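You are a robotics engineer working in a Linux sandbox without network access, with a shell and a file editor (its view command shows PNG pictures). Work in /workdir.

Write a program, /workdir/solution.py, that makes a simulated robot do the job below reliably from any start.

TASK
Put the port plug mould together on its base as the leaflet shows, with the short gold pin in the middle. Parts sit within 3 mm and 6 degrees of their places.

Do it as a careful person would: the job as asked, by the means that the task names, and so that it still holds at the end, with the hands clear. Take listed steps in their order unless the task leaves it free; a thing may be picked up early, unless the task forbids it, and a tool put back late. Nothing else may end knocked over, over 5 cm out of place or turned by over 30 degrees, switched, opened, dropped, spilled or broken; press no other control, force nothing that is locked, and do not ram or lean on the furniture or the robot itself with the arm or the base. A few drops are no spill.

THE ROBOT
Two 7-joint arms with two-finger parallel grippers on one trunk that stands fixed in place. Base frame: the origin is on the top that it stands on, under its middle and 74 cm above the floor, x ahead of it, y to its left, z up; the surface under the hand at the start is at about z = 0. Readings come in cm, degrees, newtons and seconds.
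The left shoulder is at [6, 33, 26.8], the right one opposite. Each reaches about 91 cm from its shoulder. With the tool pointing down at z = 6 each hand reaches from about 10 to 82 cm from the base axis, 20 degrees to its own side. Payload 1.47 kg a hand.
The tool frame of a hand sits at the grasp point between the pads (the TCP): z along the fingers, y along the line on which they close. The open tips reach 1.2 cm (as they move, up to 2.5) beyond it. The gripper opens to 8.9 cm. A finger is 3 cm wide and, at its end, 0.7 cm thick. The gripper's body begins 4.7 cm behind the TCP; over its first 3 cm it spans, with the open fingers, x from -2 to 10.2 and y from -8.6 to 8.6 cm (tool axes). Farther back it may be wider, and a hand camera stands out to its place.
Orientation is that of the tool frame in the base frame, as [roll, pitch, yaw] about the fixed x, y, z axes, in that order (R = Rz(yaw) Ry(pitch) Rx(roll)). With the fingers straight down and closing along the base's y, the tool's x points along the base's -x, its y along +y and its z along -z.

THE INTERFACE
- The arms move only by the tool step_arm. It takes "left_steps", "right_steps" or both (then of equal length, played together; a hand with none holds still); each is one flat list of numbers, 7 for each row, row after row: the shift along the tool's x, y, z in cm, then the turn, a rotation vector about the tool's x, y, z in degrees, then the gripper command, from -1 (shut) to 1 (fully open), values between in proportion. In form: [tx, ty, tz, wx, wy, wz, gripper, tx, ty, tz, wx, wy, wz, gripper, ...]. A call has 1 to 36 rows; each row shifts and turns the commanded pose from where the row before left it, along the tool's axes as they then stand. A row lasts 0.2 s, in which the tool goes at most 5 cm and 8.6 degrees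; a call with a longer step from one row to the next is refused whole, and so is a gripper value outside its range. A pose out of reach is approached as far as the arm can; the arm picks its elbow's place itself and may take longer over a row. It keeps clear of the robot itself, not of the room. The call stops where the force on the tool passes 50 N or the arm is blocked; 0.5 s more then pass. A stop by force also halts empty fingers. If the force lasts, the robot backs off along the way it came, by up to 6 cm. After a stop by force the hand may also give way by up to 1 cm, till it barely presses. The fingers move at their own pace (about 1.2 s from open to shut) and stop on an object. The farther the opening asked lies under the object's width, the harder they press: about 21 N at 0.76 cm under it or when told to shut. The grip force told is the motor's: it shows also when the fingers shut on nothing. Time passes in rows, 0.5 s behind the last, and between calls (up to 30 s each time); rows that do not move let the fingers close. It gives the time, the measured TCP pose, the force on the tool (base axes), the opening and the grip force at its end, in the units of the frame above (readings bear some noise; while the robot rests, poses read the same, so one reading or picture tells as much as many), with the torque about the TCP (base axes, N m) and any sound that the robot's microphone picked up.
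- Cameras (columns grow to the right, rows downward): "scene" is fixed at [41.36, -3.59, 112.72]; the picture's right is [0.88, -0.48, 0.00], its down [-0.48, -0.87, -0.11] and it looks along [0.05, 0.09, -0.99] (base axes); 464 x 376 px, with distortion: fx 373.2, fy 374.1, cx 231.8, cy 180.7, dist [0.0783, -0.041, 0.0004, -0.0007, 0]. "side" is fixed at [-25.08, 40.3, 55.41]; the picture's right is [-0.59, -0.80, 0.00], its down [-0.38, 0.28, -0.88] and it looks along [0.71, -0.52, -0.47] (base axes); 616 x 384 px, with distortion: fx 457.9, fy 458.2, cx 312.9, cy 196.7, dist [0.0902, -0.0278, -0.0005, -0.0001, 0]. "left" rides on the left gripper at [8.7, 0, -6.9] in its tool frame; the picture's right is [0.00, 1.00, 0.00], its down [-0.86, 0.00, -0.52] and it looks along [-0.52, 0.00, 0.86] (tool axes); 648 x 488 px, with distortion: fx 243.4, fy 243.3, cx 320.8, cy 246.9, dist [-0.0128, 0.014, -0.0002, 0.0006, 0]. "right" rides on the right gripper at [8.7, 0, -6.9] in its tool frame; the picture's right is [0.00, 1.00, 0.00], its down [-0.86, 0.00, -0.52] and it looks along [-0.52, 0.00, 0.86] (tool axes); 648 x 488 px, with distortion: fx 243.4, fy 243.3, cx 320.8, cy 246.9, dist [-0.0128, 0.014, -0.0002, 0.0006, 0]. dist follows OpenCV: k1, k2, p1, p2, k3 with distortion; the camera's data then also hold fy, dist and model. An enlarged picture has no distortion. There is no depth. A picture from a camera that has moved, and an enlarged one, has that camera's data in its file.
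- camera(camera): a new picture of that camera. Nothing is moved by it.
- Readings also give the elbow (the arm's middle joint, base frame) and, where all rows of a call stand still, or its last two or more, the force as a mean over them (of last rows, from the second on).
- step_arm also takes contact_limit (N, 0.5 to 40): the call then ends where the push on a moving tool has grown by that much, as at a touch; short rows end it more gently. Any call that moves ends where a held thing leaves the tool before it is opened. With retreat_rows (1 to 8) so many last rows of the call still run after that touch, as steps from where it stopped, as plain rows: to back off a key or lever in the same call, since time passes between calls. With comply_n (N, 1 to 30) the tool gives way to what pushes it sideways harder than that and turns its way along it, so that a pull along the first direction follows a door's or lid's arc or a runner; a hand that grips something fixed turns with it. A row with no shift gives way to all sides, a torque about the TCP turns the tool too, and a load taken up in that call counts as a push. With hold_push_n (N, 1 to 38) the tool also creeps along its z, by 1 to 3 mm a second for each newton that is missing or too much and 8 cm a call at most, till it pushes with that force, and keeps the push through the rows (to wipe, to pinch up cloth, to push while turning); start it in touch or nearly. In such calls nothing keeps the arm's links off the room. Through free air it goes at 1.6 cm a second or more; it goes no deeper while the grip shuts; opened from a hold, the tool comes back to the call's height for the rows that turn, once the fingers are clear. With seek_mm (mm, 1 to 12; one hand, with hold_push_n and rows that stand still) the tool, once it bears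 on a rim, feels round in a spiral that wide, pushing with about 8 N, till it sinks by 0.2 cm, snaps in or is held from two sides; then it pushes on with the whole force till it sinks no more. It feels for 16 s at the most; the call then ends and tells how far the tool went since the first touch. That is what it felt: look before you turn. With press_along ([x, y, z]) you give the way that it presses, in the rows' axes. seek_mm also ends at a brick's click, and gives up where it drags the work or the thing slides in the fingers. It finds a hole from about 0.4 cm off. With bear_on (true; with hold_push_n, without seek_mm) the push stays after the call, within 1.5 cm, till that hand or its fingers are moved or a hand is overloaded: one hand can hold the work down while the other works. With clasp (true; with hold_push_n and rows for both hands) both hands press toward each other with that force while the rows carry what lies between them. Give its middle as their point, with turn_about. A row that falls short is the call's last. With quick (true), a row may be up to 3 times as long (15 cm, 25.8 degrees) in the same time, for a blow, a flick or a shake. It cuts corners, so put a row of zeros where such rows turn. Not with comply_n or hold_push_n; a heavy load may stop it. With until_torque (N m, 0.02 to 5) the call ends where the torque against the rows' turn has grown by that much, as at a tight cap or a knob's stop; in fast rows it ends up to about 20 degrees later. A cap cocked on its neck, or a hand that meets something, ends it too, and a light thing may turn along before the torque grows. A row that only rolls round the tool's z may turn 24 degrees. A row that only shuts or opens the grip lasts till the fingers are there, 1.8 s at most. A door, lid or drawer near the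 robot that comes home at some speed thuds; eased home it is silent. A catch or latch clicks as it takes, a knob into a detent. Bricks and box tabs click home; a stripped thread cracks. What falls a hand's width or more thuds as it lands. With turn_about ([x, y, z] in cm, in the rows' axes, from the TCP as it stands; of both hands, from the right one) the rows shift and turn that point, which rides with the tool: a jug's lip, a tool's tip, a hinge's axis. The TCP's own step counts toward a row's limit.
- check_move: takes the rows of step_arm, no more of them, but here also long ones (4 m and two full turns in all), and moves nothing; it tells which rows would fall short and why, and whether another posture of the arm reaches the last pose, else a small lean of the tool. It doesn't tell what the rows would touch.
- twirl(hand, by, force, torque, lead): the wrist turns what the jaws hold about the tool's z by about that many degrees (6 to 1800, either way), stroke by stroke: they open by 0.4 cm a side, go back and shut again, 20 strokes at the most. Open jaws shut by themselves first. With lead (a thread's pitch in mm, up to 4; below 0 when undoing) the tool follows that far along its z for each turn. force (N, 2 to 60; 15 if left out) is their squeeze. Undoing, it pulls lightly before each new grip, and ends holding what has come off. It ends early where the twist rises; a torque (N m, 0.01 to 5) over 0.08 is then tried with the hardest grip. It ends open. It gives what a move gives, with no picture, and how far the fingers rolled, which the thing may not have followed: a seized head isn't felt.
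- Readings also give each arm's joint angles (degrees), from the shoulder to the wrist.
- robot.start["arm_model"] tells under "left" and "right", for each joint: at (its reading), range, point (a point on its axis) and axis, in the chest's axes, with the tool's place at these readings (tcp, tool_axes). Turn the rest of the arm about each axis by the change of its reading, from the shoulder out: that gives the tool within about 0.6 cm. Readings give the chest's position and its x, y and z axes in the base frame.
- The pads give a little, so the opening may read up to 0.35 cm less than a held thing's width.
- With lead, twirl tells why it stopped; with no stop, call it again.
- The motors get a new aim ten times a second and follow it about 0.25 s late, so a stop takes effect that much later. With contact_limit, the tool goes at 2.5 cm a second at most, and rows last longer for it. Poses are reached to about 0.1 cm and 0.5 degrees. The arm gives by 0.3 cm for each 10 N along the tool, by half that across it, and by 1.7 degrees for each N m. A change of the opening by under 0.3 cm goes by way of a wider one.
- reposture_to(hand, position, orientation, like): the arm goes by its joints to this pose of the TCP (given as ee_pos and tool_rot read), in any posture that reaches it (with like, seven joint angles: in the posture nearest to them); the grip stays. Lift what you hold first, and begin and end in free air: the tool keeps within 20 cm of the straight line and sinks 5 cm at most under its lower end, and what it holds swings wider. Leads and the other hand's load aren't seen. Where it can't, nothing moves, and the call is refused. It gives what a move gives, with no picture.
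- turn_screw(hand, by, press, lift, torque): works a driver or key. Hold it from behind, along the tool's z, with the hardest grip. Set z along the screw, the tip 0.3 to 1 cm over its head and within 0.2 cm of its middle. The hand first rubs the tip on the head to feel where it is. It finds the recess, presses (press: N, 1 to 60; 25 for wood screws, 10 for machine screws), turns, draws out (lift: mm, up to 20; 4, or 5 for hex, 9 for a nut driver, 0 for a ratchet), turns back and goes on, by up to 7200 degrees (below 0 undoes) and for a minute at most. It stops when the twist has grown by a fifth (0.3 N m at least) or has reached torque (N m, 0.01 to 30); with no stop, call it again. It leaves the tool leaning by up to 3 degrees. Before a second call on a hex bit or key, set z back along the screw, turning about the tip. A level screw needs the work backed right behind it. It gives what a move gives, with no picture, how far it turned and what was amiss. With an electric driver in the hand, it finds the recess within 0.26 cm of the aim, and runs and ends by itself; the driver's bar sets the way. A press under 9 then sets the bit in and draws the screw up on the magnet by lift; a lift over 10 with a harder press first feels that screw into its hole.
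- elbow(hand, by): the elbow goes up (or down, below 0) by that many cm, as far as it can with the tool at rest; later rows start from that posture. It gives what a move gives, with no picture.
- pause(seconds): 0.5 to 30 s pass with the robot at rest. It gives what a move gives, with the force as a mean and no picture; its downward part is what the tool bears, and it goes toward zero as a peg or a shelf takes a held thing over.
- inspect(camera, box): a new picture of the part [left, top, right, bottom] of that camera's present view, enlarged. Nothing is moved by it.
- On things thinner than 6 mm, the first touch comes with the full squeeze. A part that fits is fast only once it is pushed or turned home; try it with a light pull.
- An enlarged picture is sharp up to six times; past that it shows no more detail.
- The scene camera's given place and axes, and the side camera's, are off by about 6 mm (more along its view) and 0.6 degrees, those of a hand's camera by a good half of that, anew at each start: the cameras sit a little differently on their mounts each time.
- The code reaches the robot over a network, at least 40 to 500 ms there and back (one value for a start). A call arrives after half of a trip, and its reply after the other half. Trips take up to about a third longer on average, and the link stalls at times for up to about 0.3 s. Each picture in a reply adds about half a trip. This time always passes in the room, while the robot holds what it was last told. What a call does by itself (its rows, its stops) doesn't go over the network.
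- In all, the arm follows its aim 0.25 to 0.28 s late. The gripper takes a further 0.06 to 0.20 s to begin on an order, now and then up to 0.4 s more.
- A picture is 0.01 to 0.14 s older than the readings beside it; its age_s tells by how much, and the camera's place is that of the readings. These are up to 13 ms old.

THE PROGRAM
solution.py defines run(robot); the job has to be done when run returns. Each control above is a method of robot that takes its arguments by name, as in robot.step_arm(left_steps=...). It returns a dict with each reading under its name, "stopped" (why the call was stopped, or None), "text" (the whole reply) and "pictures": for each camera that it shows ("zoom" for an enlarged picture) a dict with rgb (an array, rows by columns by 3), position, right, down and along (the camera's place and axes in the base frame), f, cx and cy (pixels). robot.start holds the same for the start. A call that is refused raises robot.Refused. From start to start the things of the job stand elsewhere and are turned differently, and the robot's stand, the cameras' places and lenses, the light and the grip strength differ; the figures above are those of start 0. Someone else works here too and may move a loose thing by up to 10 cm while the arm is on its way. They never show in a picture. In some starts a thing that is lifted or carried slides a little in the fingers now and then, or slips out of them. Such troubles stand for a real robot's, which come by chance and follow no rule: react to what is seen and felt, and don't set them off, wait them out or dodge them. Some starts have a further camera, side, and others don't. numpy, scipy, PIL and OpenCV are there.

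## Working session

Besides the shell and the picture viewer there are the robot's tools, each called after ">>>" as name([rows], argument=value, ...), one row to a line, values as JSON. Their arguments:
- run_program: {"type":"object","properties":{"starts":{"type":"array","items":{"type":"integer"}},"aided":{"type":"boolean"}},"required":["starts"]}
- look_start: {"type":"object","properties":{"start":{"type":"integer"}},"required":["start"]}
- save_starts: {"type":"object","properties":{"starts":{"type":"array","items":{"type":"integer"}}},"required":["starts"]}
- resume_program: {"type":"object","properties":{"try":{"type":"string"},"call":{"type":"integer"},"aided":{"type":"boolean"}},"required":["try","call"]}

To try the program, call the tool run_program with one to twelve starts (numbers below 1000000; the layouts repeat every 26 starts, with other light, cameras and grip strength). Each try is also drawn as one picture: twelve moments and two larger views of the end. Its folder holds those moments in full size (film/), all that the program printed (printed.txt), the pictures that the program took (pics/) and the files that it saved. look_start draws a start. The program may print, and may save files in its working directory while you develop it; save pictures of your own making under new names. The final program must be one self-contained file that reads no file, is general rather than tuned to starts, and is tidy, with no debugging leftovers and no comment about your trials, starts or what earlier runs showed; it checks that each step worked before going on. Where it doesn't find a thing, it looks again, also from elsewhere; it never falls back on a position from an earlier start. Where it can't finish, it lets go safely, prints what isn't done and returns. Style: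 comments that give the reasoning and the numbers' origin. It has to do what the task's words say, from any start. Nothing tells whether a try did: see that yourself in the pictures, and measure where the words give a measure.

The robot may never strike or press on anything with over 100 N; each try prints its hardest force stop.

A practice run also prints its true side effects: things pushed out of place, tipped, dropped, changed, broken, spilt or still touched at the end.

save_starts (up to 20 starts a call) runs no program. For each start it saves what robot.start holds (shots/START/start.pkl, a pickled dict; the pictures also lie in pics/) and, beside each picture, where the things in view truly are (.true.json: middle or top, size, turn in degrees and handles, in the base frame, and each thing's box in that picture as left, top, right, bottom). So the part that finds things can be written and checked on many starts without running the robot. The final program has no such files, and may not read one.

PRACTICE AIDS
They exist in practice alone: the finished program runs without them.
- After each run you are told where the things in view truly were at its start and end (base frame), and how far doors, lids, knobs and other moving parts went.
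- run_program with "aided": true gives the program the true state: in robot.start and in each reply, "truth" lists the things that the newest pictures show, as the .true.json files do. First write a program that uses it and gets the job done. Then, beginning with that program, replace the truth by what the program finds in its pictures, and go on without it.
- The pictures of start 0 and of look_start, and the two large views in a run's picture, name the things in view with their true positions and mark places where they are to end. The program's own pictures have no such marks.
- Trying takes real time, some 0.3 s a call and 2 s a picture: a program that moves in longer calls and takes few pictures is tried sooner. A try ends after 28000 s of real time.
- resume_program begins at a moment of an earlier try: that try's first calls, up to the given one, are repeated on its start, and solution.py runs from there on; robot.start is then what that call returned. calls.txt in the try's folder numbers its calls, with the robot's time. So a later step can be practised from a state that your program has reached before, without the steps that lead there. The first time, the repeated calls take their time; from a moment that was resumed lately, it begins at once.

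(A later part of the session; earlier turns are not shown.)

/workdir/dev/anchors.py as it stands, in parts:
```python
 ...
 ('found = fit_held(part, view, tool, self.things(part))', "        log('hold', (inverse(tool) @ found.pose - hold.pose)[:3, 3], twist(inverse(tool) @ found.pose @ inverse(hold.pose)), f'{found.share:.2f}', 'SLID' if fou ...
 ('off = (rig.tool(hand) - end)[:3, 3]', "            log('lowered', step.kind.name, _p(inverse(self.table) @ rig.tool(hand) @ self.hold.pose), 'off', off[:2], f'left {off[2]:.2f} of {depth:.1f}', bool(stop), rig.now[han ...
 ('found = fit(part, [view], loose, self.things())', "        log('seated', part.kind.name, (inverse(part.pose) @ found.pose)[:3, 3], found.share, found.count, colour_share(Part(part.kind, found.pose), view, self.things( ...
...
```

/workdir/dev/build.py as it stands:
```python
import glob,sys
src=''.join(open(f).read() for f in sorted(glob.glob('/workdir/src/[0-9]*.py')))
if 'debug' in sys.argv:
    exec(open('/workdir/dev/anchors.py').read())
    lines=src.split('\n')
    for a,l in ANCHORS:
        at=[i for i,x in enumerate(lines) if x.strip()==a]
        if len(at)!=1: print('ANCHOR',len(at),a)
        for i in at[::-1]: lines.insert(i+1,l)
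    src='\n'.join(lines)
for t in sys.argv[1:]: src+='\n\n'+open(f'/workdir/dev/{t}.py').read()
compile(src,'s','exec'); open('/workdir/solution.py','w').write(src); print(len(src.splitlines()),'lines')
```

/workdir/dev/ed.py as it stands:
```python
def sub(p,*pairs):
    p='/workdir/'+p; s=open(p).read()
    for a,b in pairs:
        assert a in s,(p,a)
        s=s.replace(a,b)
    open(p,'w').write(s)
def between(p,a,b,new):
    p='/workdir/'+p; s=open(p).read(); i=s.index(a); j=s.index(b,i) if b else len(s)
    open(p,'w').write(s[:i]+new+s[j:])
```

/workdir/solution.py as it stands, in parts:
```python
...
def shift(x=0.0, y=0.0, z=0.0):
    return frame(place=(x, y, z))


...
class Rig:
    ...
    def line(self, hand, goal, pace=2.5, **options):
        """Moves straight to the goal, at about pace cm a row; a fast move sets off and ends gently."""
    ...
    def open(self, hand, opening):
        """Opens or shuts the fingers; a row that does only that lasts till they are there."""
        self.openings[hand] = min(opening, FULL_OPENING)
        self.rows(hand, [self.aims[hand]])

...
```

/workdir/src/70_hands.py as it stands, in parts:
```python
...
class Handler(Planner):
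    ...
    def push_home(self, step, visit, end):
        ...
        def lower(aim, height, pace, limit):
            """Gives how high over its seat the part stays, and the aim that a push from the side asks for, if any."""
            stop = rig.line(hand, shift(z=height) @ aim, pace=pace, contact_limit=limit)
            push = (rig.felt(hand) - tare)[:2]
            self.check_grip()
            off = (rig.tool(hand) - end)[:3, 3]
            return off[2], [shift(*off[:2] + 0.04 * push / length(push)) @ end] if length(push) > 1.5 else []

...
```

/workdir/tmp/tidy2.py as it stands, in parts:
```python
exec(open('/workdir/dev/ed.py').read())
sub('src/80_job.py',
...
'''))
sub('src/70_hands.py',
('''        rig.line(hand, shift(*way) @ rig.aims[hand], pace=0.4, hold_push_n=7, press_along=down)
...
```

```bash
cd /workdir; python3 - <<'EOF'
exec(open('/workdir/dev/ed.py').read())
sub('src/70_hands.py',("            stop = rig.line(hand, shift(z=height) @ aim, pace=pace, contact_limit=limit)","            rig.line(hand, shift(z=height) @ aim, pace=pace, contact_limit=limit)"))
sub('dev/anchors.py',("bool(stop), ",""))
EOF
python3 dev/build.py; python3 tmp/lint.py; cp -r src src_bak12; cp solution.py tmp/clean12.py; df -h /workdir | tail -1; du -sh runs
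```

```text
2728 lines
unused globals ['run']
/dev/vda        252G   13G   69G  16% /
11G	runs
```

>>> run_program(starts=[2054,2056,2057,2059,2060,2061,2064,2065,2067,2068,2069,2072])

```text
start 2054: the program ran to its end; ended at 1090 s after 809 calls; force stops 0; side effects: none; picture: runs/030_start2054/film.png
truly, at the start (base frame, cm): ejector plate middle [85.1, -6.8, 0.6], turned 89.0 degrees; retainer plate middle [62.7, 23.4, 0.5], turned 152.0 degrees; core plate middle [67.3, -15.5, 0.9], turned 177.0 degrees; cavity plate middle [71.9, 5.9, 1.1], turned -174.0 degrees; cover plate middle [69.2, -3.9, 0.6], turned 166.0 degrees; sprue puller middle [27.3, -12.4, 5.4], turned 175.0 degrees; spacer block middle [25.4, -28.8, 2.3], turned -53.0 degrees; ejector pin middle [31.8, -12.8, 6.0], turned 175.0 degrees; return spring middle [41.2, -11.8, 1.2], turned -92.0 degrees; core insert middle [14.2, 4.9, 1.0], turned 92.0 degrees; spacer block middle [51.0, -12.2, 2.3], turned -47.0 degrees; ejector pin middle [22.8, -11.9, 6.0], turned 175.0 degrees; return spring middle [32.4, 3.0, 1.2], turned 7.0 degrees; core insert middle [26.8, 5.9, 1.0], turned -73.0 degrees; sprue bush middle [31.4, 8.1, 2.3], turned -138.0 degrees; locating ring middle [41.2, 15.7, 0.6], turned -108.0 degrees
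truly, at the end (base frame, cm): ejector plate middle [49.5, 0.5, 2.2], turned 180.0 degrees; retainer plate middle [49.5, 0.5, 3.3], turned -180.0 degrees; core plate middle [49.5, 0.6, 7.1], turned -180.0 degrees; cavity plate middle [49.5, 0.5, 9.1], turned -180.0 degrees; cover plate middle [49.4, 0.5, 10.8], turned -180.0 degrees; sprue puller middle [49.5, 0.5, 5.2], turned -136.0 degrees; spacer block middle [43.4, 0.5, 3.9], turned -180.0 degrees; ejector pin middle [51.5, 0.5, 5.8], turned -165.0 degrees; return spring middle [53.3, 0.5, 5.0], turned -76.0 degrees; core insert middle [47.5, 0.6, 8.2], turned 47.0 degrees; spacer block middle [55.7, 0.6, 3.9], turned 0.0 degrees; ejector pin middle [47.5, 0.5, 5.8], turned -150.0 degrees; return spring middle [45.9, 0.5, 5.0], turned 52.0 degrees; core insert middle [51.5, 0.6, 8.2], turned -103.0 degrees; sprue bush middle [49.5, 0.5, 10.3], turned -138.0 degrees; locating ring middle [49.5, 0.5, 12.0], turned -123.0 degrees
At the ejector plate, looking again: stopped in row 8 (right hand): the held thing left the tool; the commanded pose is now the measured one
At the cover plate, looking again: stopped in row 7 (left hand): the held thing left the tool; the commanded pose is now the measured one
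The mould is put together.

start 2056: the program ran to its end; ended at 1019 s after 783 calls; force stops 0; side effects: none; picture: runs/030_start2056/film.png
truly, at the start (base frame, cm): ejector plate middle [15.1, 3.7, 0.6], turned -86.0 degrees; retainer plate middle [10.1, -10.5, 0.5], turned -107.0 degrees; core plate middle [37.5, 13.9, 0.9], turned 22.0 degrees; cavity plate middle [45.0, -15.6, 1.1], turned -162.0 degrees; cover plate middle [27.7, 2.4, 0.6], turned 7.0 degrees; sprue puller middle [70.5, 14.4, 5.4], turned 10.0 degrees; spacer block middle [51.2, 15.9, 2.3], turned 154.0 degrees; ejector pin middle [66.1, 13.6, 6.0], turned 10.0 degrees; return spring middle [83.2, -8.6, 1.2], turned 155.0 degrees; core insert middle [69.0, 5.9, 1.0], turned -159.0 degrees; spacer block middle [64.3, -1.4, 2.3], turned -98.0 degrees; ejector pin middle [74.9, 15.2, 6.0], turned 10.0 degrees; return spring middle [56.4, -12.5, 1.2], turned -46.0 degrees; core insert middle [63.0, 6.2, 1.0], turned 128.0 degrees; sprue bush middle [73.2, -6.3, 2.3], turned 162.0 degrees; locating ring middle [62.8, -8.8, 0.6], turned -161.0 degrees
truly, at the end (base frame, cm): ejector plate middle [50.5, -0.5, 2.2], turned 180.0 degrees; retainer plate middle [50.5, -0.5, 3.3], turned 0.0 degrees; core plate middle [50.6, -0.6, 7.1], turned 0.0 degrees; cavity plate middle [50.6, -0.4, 9.1], turned -180.0 degrees; cover plate middle [50.5, -0.4, 10.8], turned 0.0 degrees; sprue puller middle [50.5, -0.5, 5.2], turned 29.0 degrees; spacer block middle [44.3, -0.5, 3.9], turned 180.0 degrees; ejector pin middle [48.5, -0.5, 5.8], turned -15.0 degrees; return spring middle [54.1, -0.5, 5.0], turned 110.0 degrees; core insert middle [52.5, -0.5, 8.2], turned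 -130.0 degrees; spacer block middle [56.7, -0.6, 3.9], turned 180.0 degrees; ejector pin middle [52.5, -0.5, 5.8], turned 15.0 degrees; return spring middle [46.8, -0.4, 5.0], turned -45.0 degrees; core insert middle [48.6, -0.5, 8.2], turned 113.0 degrees; sprue bush middle [50.5, -0.4, 10.3], turned 58.0 degrees; locating ring middle [50.5, -0.3, 12.0], turned -145.0 degrees
At the core plate, looking again: the core plate is not where it was
The mould is put together.

start 2057: the program ran to its end; ended at 1413 s after 873 calls; force stops 0; side effects: none; picture: runs/030_start2057/film.png
truly, at the start (base frame, cm): ejector plate middle [62.8, 15.2, 0.6], turned 21.0 degrees; retainer plate middle [63.5, -15.7, 0.5], turned -169.0 degrees; core plate middle [81.6, -17.2, 0.9], turned 175.0 degrees; cavity plate middle [88.8, 11.1, 1.1], turned 64.0 degrees; cover plate middle [70.8, 4.2, 0.6], turned 172.0 degrees; sprue puller middle [25.0, -14.8, 5.4], turned -167.0 degrees; spacer block middle [41.1, -13.2, 2.3], turned -111.0 degrees; ejector pin middle [29.4, -13.8, 6.0], turned -167.0 degrees; return spring middle [35.9, 1.1, 1.2], turned -103.0 degrees; core insert middle [38.3, 10.7, 1.0], turned 64.0 degrees; spacer block middle [20.4, 3.9, 2.3], turned 105.0 degrees; ejector pin middle [20.6, -15.8, 6.0], turned -167.0 degrees; return spring middle [4.0, 9.9, 1.2], turned -143.0 degrees; core insert middle [54.0, 12.2, 1.0], turned -64.0 degrees; sprue bush middle [38.8, -7.5, 2.3], turned -14.0 degrees; locating ring middle [16.1, -7.1, 0.6], turned 0.0 degrees
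truly, at the end (base frame, cm): ejector plate middle [49.5, 0.5, 2.2], turned 0.0 degrees; retainer plate middle [49.5, 0.5, 3.3], turned -180.0 degrees; core plate middle [49.6, 0.5, 7.1], turned -180.0 degrees; cavity plate middle [49.6, 0.5, 9.1], turned 0.0 degrees; cover plate middle [49.6, 0.5, 10.8], turned -180.0 degrees; spacer block middle [55.8, 0.6, 3.9], turned -180.0 degrees; ejector pin middle [51.6, 0.5, 5.8], turned -135.0 degrees; core insert middle [51.6, 0.5, 8.2], turned 71.0 degrees; spacer block middle [43.4, 0.6, 3.9], turned 0.0 degrees; ejector pin middle [47.6, 0.5, 5.8], turned -135.0 degrees; return spring middle [45.9, 0.5, 5.0], turned 128.0 degrees; core insert middle [47.6, 0.5, 8.2], turned -79.0 degrees; sprue bush middle [49.6, 0.5, 10.3], turned 1.0 degrees; locating ring middle [49.7, 0.4, 12.0], turned 45.0 degrees
At the ejector plate, looking again: stopped in row 8 (left hand): the held thing left the tool; the commanded pose is now the measured one
At the ejector plate, looking again: the ejector plate is not where it was
At the ejector plate, looking again: stopped in row 8 (left hand): the held thing left the tool; the commanded pose is now the measured one
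At the cavity plate, looking again: the cavity plate has turned up in a new place
The mould is put together.

start 2059: the program ran to its end; ended at 1124 s after 779 calls; force stops 0; side effects: none; picture: runs/030_start2059/film.png
truly, at the start (base frame, cm): ejector plate middle [69.2, 5.4, 0.6], turned 161.0 degrees; retainer plate middle [66.0, -6.0, 0.5], turned 96.0 degrees; core plate middle [68.7, -16.3, 0.9], turned -177.0 degrees; cavity plate middle [68.8, 25.2, 1.1], turned -74.0 degrees; cover plate middle [49.4, 18.9, 0.6], turned -161.0 degrees; sprue puller middle [34.2, -12.8, 5.4], turned 163.0 degrees; spacer block middle [31.1, 0.5, 2.3], turned 91.0 degrees; ejector pin middle [38.6, -14.0, 6.0], turned 163.0 degrees; return spring middle [15.2, -11.0, 1.2], turned -160.0 degrees; core insert middle [50.0, 7.6, 1.0], turned 157.0 degrees; spacer block middle [46.2, -9.5, 2.3], turned -160.0 degrees; ejector pin middle [29.9, -11.5, 6.0], turned 163.0 degrees; return spring middle [4.4, -6.7, 1.2], turned 56.0 degrees; core insert middle [45.6, -17.9, 1.0], turned -56.0 degrees; sprue bush middle [7.8, -18.8, 2.3], turned -68.0 degrees; locating ring middle [11.4, 13.9, 0.6], turned 75.0 degrees
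truly, at the end (base frame, cm): ejector plate middle [49.5, 0.5, 2.2], turned -180.0 degrees; retainer plate middle [49.5, 0.5, 3.3], turned 0.0 degrees; core plate middle [49.4, 0.5, 7.1], turned -180.0 degrees; cavity plate middle [49.6, 0.5, 9.1], turned 0.0 degrees; cover plate middle [49.5, 0.5, 10.8], turned -180.0 degrees; sprue puller middle [49.5, 0.5, 5.2], turned -180.0 degrees; spacer block middle [55.8, 0.6, 3.9], turned 180.0 degrees; ejector pin middle [51.5, 0.5, 5.8], turned -180.0 degrees; return spring middle [53.2, 0.6, 5.0], turned -85.0 degrees; core insert middle [47.5, 0.6, 8.2], turned 68.0 degrees; spacer block middle [43.3, 0.5, 3.9], turned -180.0 degrees; ejector pin middle [47.5, 0.5, 5.8], turned -165.0 degrees; return spring middle [45.8, 0.6, 5.0], turned 115.0 degrees; core insert middle [51.5, 0.5, 8.2], turned -26.0 degrees; sprue bush middle [49.5, 0.4, 10.3], turned -112.0 degrees; locating ring middle [49.4, 0.4, 12.0], turned 31.0 degrees
The mould is put together.

start 2060: the program ran to its end; ended at 1080 s after 898 calls; force stops 0; side effects: none; picture: runs/030_start2060/film.png
truly, at the start (base frame, cm): ejector plate middle [87.1, 6.3, 0.6], turned -142.0 degrees; retainer plate middle [85.5, -17.8, 0.5], turned 113.0 degrees; core plate middle [72.7, -0.3, 0.9], turned 119.0 degrees; cavity plate middle [53.8, -12.9, 1.1], turned 92.0 degrees; cover plate middle [51.4, 16.3, 0.6], turned -125.0 degrees; sprue puller middle [30.0, -1.8, 5.4], turned 161.0 degrees; spacer block middle [34.4, -13.9, 2.3], turned 77.0 degrees; ejector pin middle [34.3, -3.3, 6.0], turned 161.0 degrees; return spring middle [40.2, -11.7, 1.2], turned 83.0 degrees; core insert middle [9.3, -12.4, 1.0], turned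 -67.0 degrees; spacer block middle [12.5, 14.1, 2.3], turned 131.0 degrees; ejector pin middle [25.8, -0.3, 6.0], turned 161.0 degrees; return spring middle [15.9, 1.2, 1.2], turned -104.0 degrees; core insert middle [46.0, -7.4, 1.0], turned -67.0 degrees; sprue bush middle [14.2, -25.6, 2.3], turned 160.0 degrees; locating ring middle [34.0, 11.2, 0.6], turned 32.0 degrees
truly, at the end (base frame, cm): ejector plate middle [49.5, 0.5, 2.2], turned 0.0 degrees; retainer plate middle [49.5, 0.5, 3.3], turned 0.0 degrees; core plate middle [49.5, 0.5, 7.1], turned -180.0 degrees; cavity plate middle [49.5, 0.5, 9.1], turned -180.0 degrees; cover plate middle [49.5, 0.5, 10.8], turned -180.0 degrees; sprue puller middle [49.5, 0.5, 5.2], turned -180.0 degrees; spacer block middle [55.7, 0.6, 3.9], turned 0.0 degrees; ejector pin middle [51.5, 0.4, 5.8], turned 168.0 degrees; return spring middle [53.2, 0.6, 5.0], turned 70.0 degrees; core insert middle [47.5, 0.5, 8.2], turned -21.0 degrees; spacer block middle [43.3, 0.6, 3.9], turned 0.0 degrees; ejector pin middle [47.5, 0.4, 5.8], turned -180.0 degrees; return spring middle [45.9, 0.5, 5.0], turned -88.0 degrees; core insert middle [51.5, 0.5, 8.2], turned 39.0 degrees; sprue bush middle [49.5, 0.6, 10.3], turned 152.0 degrees; locating ring middle [49.6, 0.6, 12.0], turned 16.0 degrees
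At the spacer block, looking again: stopped in row 9 (right hand): the held thing left the tool; the commanded pose is now the measured one
At the spacer block, looking again: the spacer block is not where it was
The mould is put together.

start 2061: the program ran to its end; ended at 1206 s after 785 calls; force stops 0; side effects: none; picture: runs/030_start2061/film.png
truly, at the start (base frame, cm): ejector plate middle [12.8, -14.0, 0.6], turned 63.0 degrees; retainer plate middle [14.0, 3.5, 0.5], turned 114.0 degrees; core plate middle [28.4, 13.4, 0.9], turned 158.0 degrees; cavity plate middle [29.2, -20.3, 1.1], turned 57.0 degrees; cover plate middle [28.6, 1.7, 0.6], turned 6.0 degrees; sprue puller middle [73.5, 9.9, 5.4], turned -35.0 degrees; spacer block middle [54.0, -11.9, 2.3], turned 142.0 degrees; ejector pin middle [69.8, 12.4, 6.0], turned -35.0 degrees; return spring middle [71.4, -11.0, 1.2], turned -38.0 degrees; core insert middle [67.9, -1.4, 1.0], turned 92.0 degrees; spacer block middle [46.4, 16.1, 2.3], turned 135.0 degrees; ejector pin middle [77.2, 7.3, 6.0], turned -35.0 degrees; return spring middle [84.8, -2.4, 1.2], turned -28.0 degrees; core insert middle [76.6, -11.0, 1.0], turned 125.0 degrees; sprue bush middle [56.3, 6.1, 2.3], turned -160.0 degrees; locating ring middle [60.5, -25.2, 0.6], turned -65.0 degrees
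truly, at the end (base frame, cm): ejector plate middle [50.5, -0.5, 2.2], turned 180.0 degrees; retainer plate middle [50.5, -0.5, 3.3], turned -180.0 degrees; core plate middle [50.5, -0.5, 7.1], turned 180.0 degrees; cavity plate middle [50.5, -0.5, 9.1], turned 180.0 degrees; cover plate middle [50.5, -0.5, 10.8], turned 0.0 degrees; sprue puller middle [50.5, -0.5, 5.2], turned -45.0 degrees; spacer block middle [44.4, -0.5, 3.9], turned -180.0 degrees; ejector pin middle [48.5, -0.5, 5.8], turned -61.0 degrees; return spring middle [46.8, -0.5, 5.0], turned -53.0 degrees; core insert middle [48.6, -0.5, 8.2], turned 106.0 degrees; spacer block middle [56.7, -0.5, 3.9], turned -180.0 degrees; ejector pin middle [52.5, -0.5, 5.8], turned -15.0 degrees; return spring middle [54.2, -0.4, 5.0], turned 108.0 degrees; core insert middle [52.6, -0.5, 8.2], turned 110.0 degrees; sprue bush middle [50.6, -0.5, 10.3], turned -175.0 degrees; locating ring middle [50.6, -0.6, 12.0], turned -50.0 degrees
At the spring, looking again: the spring has swung, so the hand's way must be checked again
The mould is put together.

start 2064: the program ran to its end; ended at 890 s after 741 calls; force stops 0; side effects: none; picture: runs/030_start2064/film.png
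truly, at the start (base frame, cm): ejector plate middle [78.1, -22.2, 0.6], turned -49.0 degrees; retainer plate middle [81.9, 7.1, 0.5], turned 159.0 degrees; core plate middle [51.4, -9.5, 0.9], turned 11.0 degrees; cavity plate middle [76.2, 17.1, 1.1], turned 170.0 degrees; cover plate middle [71.1, -0.5, 0.6], turned -96.0 degrees; sprue puller middle [27.5, -11.5, 5.4], turned -180.0 degrees; spacer block middle [55.7, 21.4, 2.3], turned -150.0 degrees; ejector pin middle [32.0, -11.5, 6.0], turned -180.0 degrees; return spring middle [52.1, 13.5, 1.2], turned -48.0 degrees; core insert middle [19.2, 9.8, 1.0], turned -38.0 degrees; spacer block middle [22.0, -1.1, 2.3], turned -135.0 degrees; ejector pin middle [23.0, -11.5, 6.0], turned -180.0 degrees; return spring middle [23.6, 7.8, 1.2], turned 12.0 degrees; core insert middle [36.0, 5.1, 1.0], turned 9.0 degrees; sprue bush middle [31.2, 14.9, 2.3], turned -167.0 degrees; locating ring middle [38.8, -13.8, 0.6], turned -67.0 degrees
truly, at the end (base frame, cm): ejector plate middle [49.5, 0.5, 2.2], turned 180.0 degrees; retainer plate middle [49.5, 0.5, 3.3], turned 180.0 degrees; core plate middle [49.5, 0.5, 7.1], turned 0.0 degrees; cavity plate middle [49.5, 0.5, 9.1], turned -180.0 degrees; cover plate middle [49.5, 0.6, 10.8], turned -180.0 degrees; sprue puller middle [49.6, 0.5, 5.2], turned -135.0 degrees; spacer block middle [43.3, 0.5, 3.9], turned -180.0 degrees; ejector pin middle [51.5, 0.5, 5.8], turned -151.0 degrees; return spring middle [53.2, 0.4, 5.0], turned -63.0 degrees; core insert middle [47.5, 0.5, 8.2], turned -111.0 degrees; spacer block middle [55.8, 0.5, 3.9], turned 180.0 degrees; ejector pin middle [47.6, 0.5, 5.8], turned -150.0 degrees; return spring middle [45.9,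 0.5, 5.0], turned -108.0 degrees; core insert middle [51.5, 0.5, 8.2], turned -6.0 degrees; sprue bush middle [49.5, 0.6, 10.3], turned 163.0 degrees; locating ring middle [49.5, 0.6, 12.0], turned -50.0 degrees
The mould is put together.

start 2065: the program ran to its end; ended at 1581 s after 921 calls; force stops 0; side effects: none; picture: runs/030_start2065/film.png
truly, at the start (base frame, cm): ejector plate middle [81.0, 0.9, 0.6], turned 76.0 degrees; retainer plate middle [79.0, 20.0, 0.5], turned 152.0 degrees; core plate middle [41.7, -12.2, 0.9], turned 121.0 degrees; cavity plate middle [57.6, 17.3, 1.1], turned -9.0 degrees; cover plate middle [62.2, -6.2, 0.6], turned 117.0 degrees; sprue puller middle [20.8, -13.0, 5.4], turned -175.0 degrees; spacer block middle [8.6, 17.1, 2.3], turned -1.0 degrees; ejector pin middle [25.3, -12.6, 6.0], turned -175.0 degrees; return spring middle [14.8, -4.1, 1.2], turned -141.0 degrees; core insert middle [31.3, -16.5, 1.0], turned 140.0 degrees; spacer block middle [33.6, 11.9, 2.3], turned -147.0 degrees; ejector pin middle [16.3, -13.3, 6.0], turned -175.0 degrees; return spring middle [40.8, 16.9, 1.2], turned 19.0 degrees; core insert middle [26.2, 16.1, 1.0], turned 105.0 degrees; sprue bush middle [16.1, -19.4, 2.3], turned 14.0 degrees; locating ring middle [23.0, -2.0, 0.6], turned 73.0 degrees
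truly, at the end (base frame, cm): ejector plate middle [39.5, 0.5, 2.2], turned -180.0 degrees; retainer plate middle [39.5, 0.5, 3.3], turned -180.0 degrees; core plate middle [39.5, 0.5, 7.1], turned -180.0 degrees; cavity plate middle [39.5, 0.5, 9.1], turned 0.0 degrees; cover plate middle [39.5, 0.5, 10.8], turned -180.0 degrees; sprue puller middle [39.5, 0.5, 5.2], turned -135.0 degrees; spacer block middle [45.7, 0.5, 3.9], turned 0.0 degrees; ejector pin middle [41.5, 0.5, 5.8], turned -150.0 degrees; core insert middle [37.5, 0.4, 8.2], turned -159.0 degrees; spacer block middle [33.4, 0.5, 3.9], turned 180.0 degrees; return spring middle [43.3, 0.5, 5.0], turned -10.0 degrees; core insert middle [41.5, 0.5, 8.2], turned 90.0 degrees; sprue bush middle [39.5, 0.5, 10.3], turned 23.0 degrees; locating ring middle [39.5, 0.4, 12.0], turned 103.0 degrees
At the ejector plate, looking again: stopped in row 8 (right hand): the held thing left the tool; the commanded pose is now the measured one
At the spacer block, looking again: stopped in row 8 (left hand): the held thing left the tool; the commanded pose is now the measured one
At the cavity plate, looking again: stopped in row 6 (left hand): the held thing left the tool; the commanded pose is now the measured one
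The mould is put together.

start 2067: the program ran to its end; ended at 1107 s after 726 calls; force stops 0; side effects: none; picture: runs/030_start2067/film.png
truly, at the start (base frame, cm): ejector plate middle [70.6, 17.3, 0.6], turned 131.0 degrees; retainer plate middle [88.4, -7.2, 0.5], turned -102.0 degrees; core plate middle [66.2, -13.8, 0.9], turned 152.0 degrees; cavity plate middle [52.6, 15.0, 1.1], turned 26.0 degrees; cover plate middle [69.1, 1.6, 0.6], turned 176.0 degrees; sprue puller middle [21.2, -3.7, 5.4], turned -173.0 degrees; spacer block middle [48.8, -13.9, 2.3], turned -38.0 degrees; ejector pin middle [25.7, -3.2, 6.0], turned -173.0 degrees; return spring middle [39.3, 22.1, 1.2], turned -47.0 degrees; core insert middle [10.3, 2.8, 1.0], turned 56.0 degrees; spacer block middle [35.7, -2.9, 2.3], turned -151.0 degrees; ejector pin middle [16.7, -4.3, 6.0], turned -173.0 degrees; return spring middle [35.4, 27.9, 1.2], turned 24.0 degrees; core insert middle [43.1, -14.0, 1.0], turned -44.0 degrees; sprue bush middle [28.8, -16.8, 2.3], turned -118.0 degrees; locating ring middle [32.5, 6.2, 0.6], turned 79.0 degrees
truly, at the end (base frame, cm): ejector plate middle [49.5, 0.5, 2.2], turned 180.0 degrees; retainer plate middle [49.5, 0.5, 3.3], turned 0.0 degrees; core plate middle [49.6, 0.5, 7.1], turned -180.0 degrees; cavity plate middle [49.4, 0.5, 9.1], turned 0.0 degrees; cover plate middle [49.5, 0.5, 10.8], turned -180.0 degrees; sprue puller middle [49.6, 0.5, 5.2], turned -150.0 degrees; spacer block middle [55.6, 0.5, 3.9], turned 0.0 degrees; ejector pin middle [51.6, 0.4, 5.8], turned -150.0 degrees; return spring middle [53.3, 0.6, 5.0], turned -76.0 degrees; core insert middle [47.6, 0.5, 8.2], turned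 11.0 degrees; spacer block middle [43.2, 0.6, 3.9], turned -180.0 degrees; ejector pin middle [47.5, 0.5, 5.8], turned -135.0 degrees; return spring middle [45.8, 0.6, 5.0], turned -4.0 degrees; core insert middle [51.6, 0.5, 8.2], turned -28.0 degrees; sprue bush middle [49.5, 0.5, 10.3], turned -88.0 degrees; locating ring middle [49.5, 0.5, 12.0], turned 80.0 degrees
The mould is put together.

start 2068: the program ran to its end; ended at 931 s after 735 calls; force stops 0; side effects: none; picture: runs/030_start2068/film.png
truly, at the start (base frame, cm): ejector plate middle [5.4, -12.6, 0.6], turned 1.0 degrees; retainer plate middle [22.0, 14.6, 0.5], turned 68.0 degrees; core plate middle [10.9, 12.4, 0.9], turned -84.0 degrees; cavity plate middle [21.9, -20.4, 1.1], turned 118.0 degrees; cover plate middle [47.5, -16.5, 0.6], turned -8.0 degrees; sprue puller middle [62.3, 14.0, 5.4], turned 13.0 degrees; spacer block middle [80.0, -9.6, 2.3], turned -149.0 degrees; ejector pin middle [57.9, 12.9, 6.0], turned 13.0 degrees; return spring middle [59.4, -8.8, 1.2], turned 1.0 degrees; core insert middle [54.0, -3.8, 1.0], turned 95.0 degrees; spacer block middle [40.4, 13.4, 2.3], turned -69.0 degrees; ejector pin middle [66.7, 15.0, 6.0], turned 13.0 degrees; return spring middle [66.2, 1.4, 1.2], turned 106.0 degrees; core insert middle [33.0, 8.9, 1.0], turned -166.0 degrees; sprue bush middle [65.2, -8.8, 2.3], turned 24.0 degrees; locating ring middle [82.5, 7.1, 0.6], turned 64.0 degrees
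truly, at the end (base frame, cm): ejector plate middle [40.5, -0.6, 2.2], turned 0.0 degrees; retainer plate middle [40.5, -0.5, 3.3], turned 0.0 degrees; core plate middle [40.5, -0.5, 7.1], turned -180.0 degrees; cavity plate middle [40.5, -0.5, 9.1], turned 180.0 degrees; cover plate middle [40.6, -0.6, 10.8], turned 0.0 degrees; sprue puller middle [40.5, -0.5, 5.2], turned -14.0 degrees; spacer block middle [46.7, -0.5, 3.9], turned -180.0 degrees; ejector pin middle [38.5, -0.5, 5.8], turned -15.0 degrees; return spring middle [36.8, -0.4, 5.0], turned 16.0 degrees; core insert middle [42.5, -0.5, 8.2], turned 109.0 degrees; spacer block middle [34.4, -0.5, 3.9], turned -180.0 degrees; ejector pin middle [42.5, -0.5, 5.8], turned -15.0 degrees; return spring middle [44.1, -0.5, 5.0], turned 120.0 degrees; core insert middle [38.5, -0.5, 8.2], turned 148.0 degrees; sprue bush middle [40.5, -0.6, 10.3], turned 40.0 degrees; locating ring middle [40.6, -0.6, 12.0], turned -12.0 degrees
The mould is put together.

start 2069: the program ran to its end; ended at 1081 s after 845 calls; force stops 0; side effects: none; picture: runs/030_start2069/film.png
truly, at the start (base frame, cm): ejector plate middle [65.5, 20.3, 0.6], turned -10.0 degrees; retainer plate middle [88.8, -9.0, 0.5], turned 104.0 degrees; core plate middle [69.6, -15.0, 0.9], turned -162.0 degrees; cavity plate middle [49.4, 19.5, 1.1], turned 100.0 degrees; cover plate middle [72.5, 2.1, 0.6], turned 156.0 degrees; sprue puller middle [29.4, -2.8, 5.4], turned -180.0 degrees; spacer block middle [38.7, -16.3, 2.3], turned 159.0 degrees; ejector pin middle [33.9, -2.8, 6.0], turned -180.0 degrees; core insert middle [58.7, -19.4, 1.0], turned -73.0 degrees; spacer block middle [22.3, -25.1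, 2.3], turned -81.0 degrees; ejector pin middle [24.9, -2.8, 6.0], turned -180.0 degrees; return spring middle [16.3, -9.5, 1.2], turned -45.0 degrees; core insert middle [27.2, -15.2, 1.0], turned -8.0 degrees; sprue bush middle [9.5, -8.7, 2.3], turned 176.0 degrees; locating ring middle [48.2, -10.7, 0.6], turned -15.0 degrees; pin holder middle [27.1, -2.8, 2.0], turned -180.0 degrees
truly, at the end (base frame, cm): ejector plate middle [49.5, 0.5, 2.2], turned 0.0 degrees; retainer plate middle [49.5, 0.5, 3.3], turned 0.0 degrees; core plate middle [49.5, 0.5, 7.1], turned -180.0 degrees; cavity plate middle [49.6, 0.4, 9.1], turned -180.0 degrees; cover plate middle [49.5, 0.4, 10.8], turned -180.0 degrees; sprue puller middle [49.6, 0.5, 5.2], turned -168.0 degrees; spacer block middle [55.8, 0.4, 3.9], turned 180.0 degrees; ejector pin middle [51.6, 0.5, 5.8], turned -165.0 degrees; core insert middle [51.5, 0.5, 8.2], turned -43.0 degrees; spacer block middle [43.3, 0.4, 3.9], turned 0.0 degrees; ejector pin middle [47.6, 0.5, 5.8], turned -150.0 degrees; return spring middle [53.2, 0.5, 5.0], turned 32.0 degrees; core insert middle [47.5, 0.4, 8.2], turned 51.0 degrees; sprue bush middle [49.6, 0.4, 10.3], turned -139.0 degrees; locating ring middle [49.6, 0.4, 12.0], turned 0.0 degrees
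At the spacer block, looking again: the spacer block is not where it was
The mould is put together.

start 2072: the program ran to its end; ended at 1009 s after 701 calls; force stops 0; side effects: none; picture: runs/030_start2072/film.png
truly, at the start (base frame, cm): ejector plate middle [59.4, 43.4, 0.6], turned -104.0 degrees; retainer plate middle [73.5, 27.8, 0.5], turned -26.0 degrees; core plate middle [53.6, 16.0, 0.9], turned -144.0 degrees; cavity plate middle [38.5, 40.5, 1.1], turned 121.0 degrees; cover plate middle [50.6, 29.8, 0.6], turned -141.0 degrees; sprue puller middle [26.5, -5.7, 5.4], turned -163.0 degrees; spacer block middle [34.8, 30.5, 2.3], turned -118.0 degrees; ejector pin middle [30.8, -4.4, 6.0], turned -163.0 degrees; return spring middle [13.0, -21.7, 1.2], turned -73.0 degrees; core insert middle [45.0, 20.6, 1.0], turned -134.0 degrees; spacer block middle [2.7, -13.4, 2.3], turned 59.0 degrees; ejector pin middle [22.2, -7.0, 6.0], turned -163.0 degrees; return spring middle [30.9, 24.0, 1.2], turned 107.0 degrees; core insert middle [6.2, -4.1, 1.0], turned 155.0 degrees; sprue bush middle [26.2, 14.6, 2.3], turned 158.0 degrees; locating ring middle [31.7, -23.1, 0.6], turned 7.0 degrees
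truly, at the end (base frame, cm): ejector plate middle [34.7, 14.2, 2.2], turned -135.0 degrees; retainer plate middle [34.7, 14.1, 3.3], turned -135.0 degrees; core plate middle [34.7, 14.1, 7.1], turned -135.0 degrees; cavity plate middle [34.7, 14.1, 9.1], turned 45.0 degrees; cover plate middle [34.6, 14.2, 10.8], turned -135.0 degrees; sprue puller middle [34.7, 14.1, 5.2], turned -135.0 degrees; spacer block middle [39.1, 18.5, 3.9], turned -135.0 degrees; ejector pin middle [36.1, 15.6, 5.8], turned -135.0 degrees; return spring middle [32.1, 11.5, 5.0], turned -43.0 degrees; spacer block middle [30.2, 9.8, 3.9], turned -135.0 degrees; ejector pin middle [33.3, 12.7, 5.8], turned -119.0 degrees; return spring middle [37.3, 16.8, 5.0], turned 79.0 degrees; core insert middle [33.3, 12.7, 8.2], turned -100.0 degrees; sprue bush middle [34.6, 14.1, 10.3], turned 158.0 degrees; locating ring middle [34.6, 14.2, 12.0], turned 52.0 degrees
The mould is put together.
```

View /workdir/runs/030_start2065/film.png

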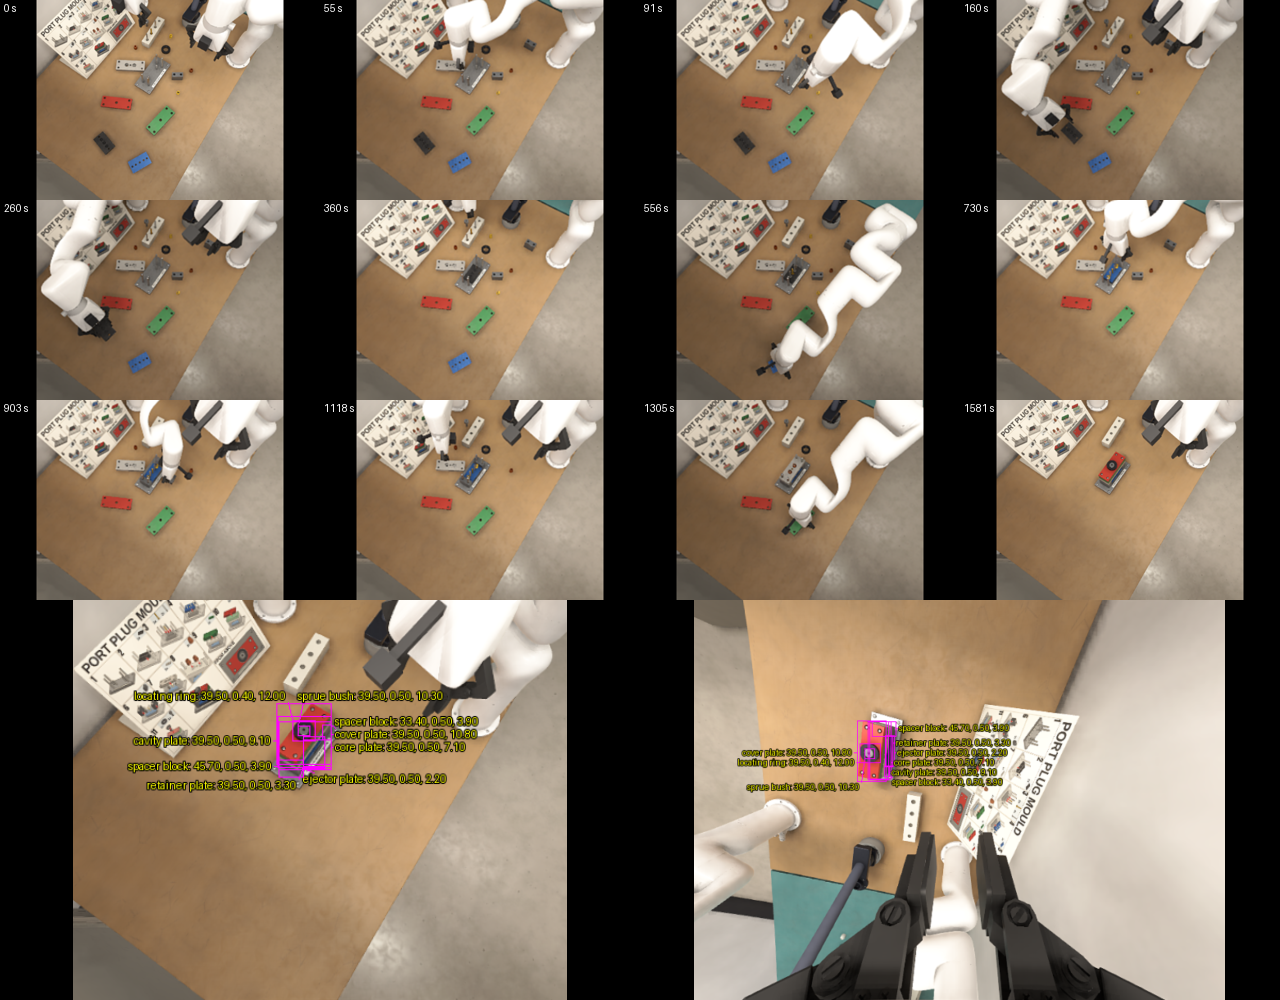

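```bash
cd /workdir; cat dev/exp9.py; cat tmp/t55.py; cat tmp/t63.py
```

```text
# ---- experiment: the whole job, with parts let go on purpose (starts 1000..1999 only) ----
_START=int(_os.getcwd().split('start')[-1].split('_')[0]); _RNG=np.random.default_rng(_START); _JOB=[None]; _T0=_time.time(); _LIMIT=3000
_PLAN={k:_RNG.choice(['lift','way','mould'],p=[.65,.15,.2]) for k in range(16) if 1000<=_START<2000 and _RNG.random()<0.18}
_NAMES={'cavity plate':CAVITY,'core insert':INSERT,'core plate':CORE,'cover plate':COVER,'ejector pin':STEEL_PIN,'ejector plate':EJECTOR,'locating ring':RING,'retainer plate':RETAINER,'return spring':SPRING,'spacer block':SPACER,'sprue bush':BUSH,'sprue puller':GOLD_PIN}
_ji=Job.__init__
def _j(s,robot): _ji(s,robot); _JOB[0]=s
Job.__init__=_j
def _truth(kind,tag='TRUTH'):
    for t in _RIG[0].robot.__dict__.get('truth',[]):
        if _NAMES.get(t['name']) is kind: log('NOTE',tag,t['name'],t['centre'],'tilt',t.get('tilt'),'yaw',t.get('yaw'),t.get('foot_top_z'))
def _due(s,mode): return s.held and s.held.kind is STEPS[len(s.placed)].kind and _PLAN.get(len(s.placed))==mode
def _drop(s):
    mode=_PLAN.pop(len(s.placed)); log('NOTE DROP',s.held.kind.name,mode,_p(s.rig.tool(s.hand))); print('DROP',s.held.kind.name,mode)
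    s.rig.open(s.hand,s.hold.width+(0.6 if _RNG.random()<0.5 else 2)); s.rig.open(s.hand,0); raise Setback('let go on purpose')
_travel=Scene.travel
def _t(s,hand,posture):
    if _due(s,'way') and hand==s.hand and posture is not PARKED:
        rig=s.rig; shape=s.hold.laden(gripper(rig.width(hand))); start=rig.posture(hand)
        route=s.space(hand).route(start,posture,shape,s.chance)
        if route:
            at=_RNG.uniform(0.05,0.95)*len(route); i=int(at)
            for via in route[:i]: rig.swing(hand,via)
            a=([start]+route)[i]; rig.swing(hand,a+(route[i]-a)*(at-i)); _drop(s)
    return _travel(s,hand,posture)
Scene.travel=_t
_back=Handler.back_out
def _b(s):
    was=s.below; _back(s)
    if was and _due(s,'lift'): _drop(s)
Handler.back_out=_b
_lu=Handler.line_up
def _u(s,step,visit):
    if _due(s,'mould') and (s.below or _RNG.random()<0.4): _drop(s)
    return _lu(s,step,visit)
Handler.line_up=_u
def _state(s,loose=None): _dump(dict(loose=loose or s.loose,placed=s.placed,base=s.base,room=s.room,hand=s.hand,q={h:s.rig.posture(h) for h in HANDS}),f'state{_N[0]:04d}.pkl')
_search=Scene.search
def _sv(s,kind):
    log('NOTE SEARCH',kind.name,{k.name:v for k,v in s.lost.items()})
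    _search(s,kind)
    log('NOTE FOUND',[(_p(p.pose),p.middle,p.rest,round(p.slant),round(float(p.foot),2)) for p in s.loose if p.kind is kind]); _truth(kind); _state(s)
Scene.search=_sv
_choose=Planner.choose; _FORCE=[0]
def _c(s,step):
    for p in s.loose:
        if p.kind is step.kind and p.rest and p.kind.round and not p.astray and _FORCE[0] and _RNG.random()<0.5:
            _FORCE[0]-=1; m=s.plan_drag(p,None); log('NOTE FORCED DRAG',bool(m))
            if m: return m
    loose=list(s.loose)
    try: return _choose(s,step)
    except Setback: _state(s,loose); raise
Planner.choose=_c
_rest=Rig.rest
def _rs(s):
    if _time.time()-_T0>_LIMIT and not _os.path.exists('late'): open('late','w'); raise Stuck('out of real time')
    _rest(s)
Rig.rest=_rs
exec(open('/workdir/dev/fake.py').read())
def log(*a): pass
def scenario(seed):
    rng=np.random.default_rng(seed); n=int(rng.integers(26)); s=fake(n); k=int(rng.choice([1,2,3,5,6,7,8,10,11,14]))
    for step in STEPS[:k]:
        s.forget([p for p in s.loose if p.kind is step.kind][0]); s.placed.append(Part(step.kind,s.table@shift(step.x,0,step.foot),step.foot))
    kind=STEPS[k].kind; p=[p for p in s.loose if p.kind is kind][0]; s.forget(p)
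    for _ in range(500):
        t=rng.uniform(0.1,1.3); c=p.middle+(s.table[:3,3]-p.middle)*min(t,1); c=c*(1,1,0)+np.append(rng.normal(size=2)*4,0)
        rest=int(rng.integers(1,len(kind.rests))) if rng.random()<0.85 else 0
        fl=floors_among(s.things(),c[None],0.01)[:,2]; z=rng.choice(fl[fl<11.1] if k<13 else fl)
        q=Part(kind,flat(*c[:2],rng.uniform(0,360),z)@kind.rests[rest],z); sk=moved(q.pose,kind.shape.skin())
        if min(t.distance(sk).min() for t in s.things()+s.room)>-0.02 and length(c[:2])>9: break
    s.loose.append(q); s.hand='right'
    return s,n,k,q
def play(s,k):
    txt=''; step=STEPS[k]
    for other in [p for p in s.loose if p.kind is step.kind][:-1]: s.forget(other)
    for i in range(8):
        t1=time.process_time()
        try: m=s.choose(step)
        except Setback: return txt+f' NONE {time.process_time()-t1:.0f}s'
        part,up=m.part,m.up; h=up.hand; what='drag' if m.way is not None else 'put' if m.down else 'seat'
        txt+=f' <{what} {"" if part.kind is step.kind else part.kind.name} {h[0]} t{tilt_of(up)} w{up.hold.width:.1f}'+(f' r{Part(part.kind,m.down.pose).rest} t{tilt_of(m.down)}' if m.down else '')+f' {time.process_time()-t1:.0f}s>'
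        s.hand=h
        if what=='seat': return txt
        s.forget(part); s.loose.append(Part(part.kind,Part(part.kind,(m.down.pose if m.down else shift(*m.way)@part.pose)).resting()))
    return txt+' LOOP'
if __name__=='__main__':
  for seed in range(int(sys.argv[1]),int(sys.argv[2])):
    s,n,k,q=scenario(seed); l=moved(inverse(s.table),q.middle)
    print(seed,f'L{n} k{k} {q.kind.name} r{q.rest} ({l[0]:.1f},{l[1]:.1f}) z{q.foot:.1f}',play(s,k),flush=True)
# a standing part moved by 5..10 cm, preferring tight places
src=open('/workdir/tmp/t60.py').read().split("if __name__")[0]; exec(src)
def scenario(seed):
    rng=np.random.default_rng(seed); n=int(rng.integers(26)); s=fake(n); k=int(rng.choice([0,4,5,6,7,8,9,10,11,12,13,14,15]))
    for step in STEPS[:k]:
        c=[p for p in s.loose if p.kind is step.kind]; s.forget(c[rng.integers(len(c))]); s.placed.append(Part(step.kind,s.table@shift(step.x,0,step.foot),step.foot))
    kind=STEPS[k].kind; same=[p for p in s.loose if p.kind is kind]; p=same[0]; s.forget(*same)
    if len(same)>1: s.placed.append(Part(kind,s.table@shift(STEPS[k].x,0,STEPS[k].foot),STEPS[k].foot))
    sh=np.array([c.shoulder[:2] for c in s.rig.chains.values()]); best=None; got=0
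    feet=[Thing(Shape(rods=[(*c,12,0,30)])) for c in sh]
    for _ in range(300):
        a=rng.uniform(0,7); d=rng.uniform(5,10); q=Part(kind,shift(d*np.cos(a),d*np.sin(a))@p.pose@turn('z',rng.uniform(-10,10))); sk=moved(q.pose,kind.shape.skin())
        gap=min(t.distance(sk).min() for t in s.things()+s.room+feet); far=length(sh-q.middle[:2]).min()
        if gap>0.8 and s.on_table(sk).all():
            got+=1; score=min(gap,(84-far)/3)
            if best is None or score<best[0]: best=(score,q,gap,far)
            if got>=3: break
    if best is None: best=(0,p,-1,0)
    s.loose.append(best[1]); s.hand='right'
    return s,n,k,best[1],best[2],best[3]
if __name__=='__main__':
  for seed in eval(sys.argv[1]):
    s,n,k,q,gap,far=scenario(seed); near=min(s.things(q)+s.room,key=lambda t:t.distance(moved(q.pose,q.shape.skin())).min())
    print(seed,f'L{n} {q.kind.name} ({q.middle[0]:.1f},{q.middle[1]:.1f}) gap {gap:.1f} to {near.kind.name if hasattr(near,"kind") else "mast" if near.shape is MAST else "leaflet"} far {far:.0f}',play(s),flush=True)
```

```bash
cd /workdir; export OMP_NUM_THREADS=1; grep -h "reply" runs/02[5-9]*/log.txt | cut -c1-330 | sed 's/^\[[^]]*\] *//' | sed 's/[0-9.-]\+/N/g' | sort | uniq -c | sort -rn | head -20; grep -h -B2 -A2 leant runs/027_start2019/log.txt | cut -c1-330 | head -30
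(timeout 500 python3 tmp/t55.py 0 60 > tmp/o55a.txt 2>&1 &) ; timeout 500 python3 tmp/t55.py 60 120 > tmp/o55b.txt 2>&1; sleep 5; cat tmp/o55a.txt tmp/o55b.txt | wc -l;  grep -h "NONE\|LOOP\|Error" tmp/o55[ab].txt | cut -c1-200
```

```text
    287 reply {'stops so far': 'N, the hardest at N N'}
    249 reply {'hardest press of base, trunk or arm so far': 'N N', 'stops so far': N}
     39 reply {'heard': 'thud'}
      2 reply {'the right upper arm leant on something, up to N N': '', 'hardest press of base, trunk or arm so far': 'N N', 'stops so far': N}
      1 reply {'the right forearm leant on something, up to N N': '', 'hardest press of base, trunk or arm so far': 'N N', 'stops so far': N}
[424 t510 c66] hold [ 0.2   0.   -0.11] [ 0.    7.75 -0.01] 0.81 SLID
[426 t519 c71] swing r x2 (-17.70,-31.08,78.85 yaw163.7 lean44.8) off [-0.02  0.    0.02] q [122 -19  20  33  17 119  -3] dq [-2  0  0  0  2  0  0] F [0.1, 0.4, 0.1] w 1.6 
[427 t519 c71]   reply {'the right upper arm leant on something, up to 76 N': '', 'hardest press of base, trunk or arm so far': '64 N', 'stops so far': 1}
[427 t520 c71] swing r x1 (-14.45,-17.05,76.94 yaw129.7 lean46.6) off [0. 0. 0.] q [121 -27  13  57  -2 103   6] dq [ -5   1  31 -37  58  17 -52] F [0.8, 0.3, 0.6] w 1.6 stopped (right hand): the arm was blocked (upper arm on something outside); the commanded pose is now the measured one
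[427 t520 c71] SETBACK stopped (right hand): the arm was blocked (upper arm on something outside); the commanded pose is now the measured one
[428 t520 c71]   reply {'the right upper arm leant on something, up to 26 N': '', 'hardest press of base, trunk or arm so far': '64 N', 'stops so far': 1}
[429 t522 c71]   reply {'hardest press of base, trunk or arm so far': '64 N', 'stops so far': 1}
[429 t523 c71] swing r x1 (-7.17,-15.18,79.24 yaw116.5 lean47.9) off [ 0.07  0.02 -0.05] q [116 -24   8  47  -4 110   6] dq [-1  0  0  0  1  0  0] F [0.4, -0.1, -0.4] w 1.6 
[430 t523 c71]   reply {'the right forearm leant on something, up to 22 N': '', 'hardest press of base, trunk or arm so far': '64 N', 'stops so far': 2}
[430 t524 c71] swing r x1 (-6.42,-14.43,78.11 yaw112.2 lean45.2) off [0. 0. 0.] q [108 -24  10  47  -3 112   6] dq [ 46  -5 -24   2  15 -22  -9] F [-0.1, 0.2, 0.1] w 1.6 stopped (right hand): the arm was blocked; the commanded pose is now the measured one
[430 t524 c71] SETBACK stopped (right hand): the arm was blocked; the commanded pose is now the measured one
120
50 L20 k10 core insert r0 (-0.1,2.8) z3.8  NONE 18s
90 L17 k5 spring r1 (36.7,24.5) z0.0  NONE 385s
116 L6 k2 ejector pin r1 (4.0,1.5) z2.8  NONE 2s
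```

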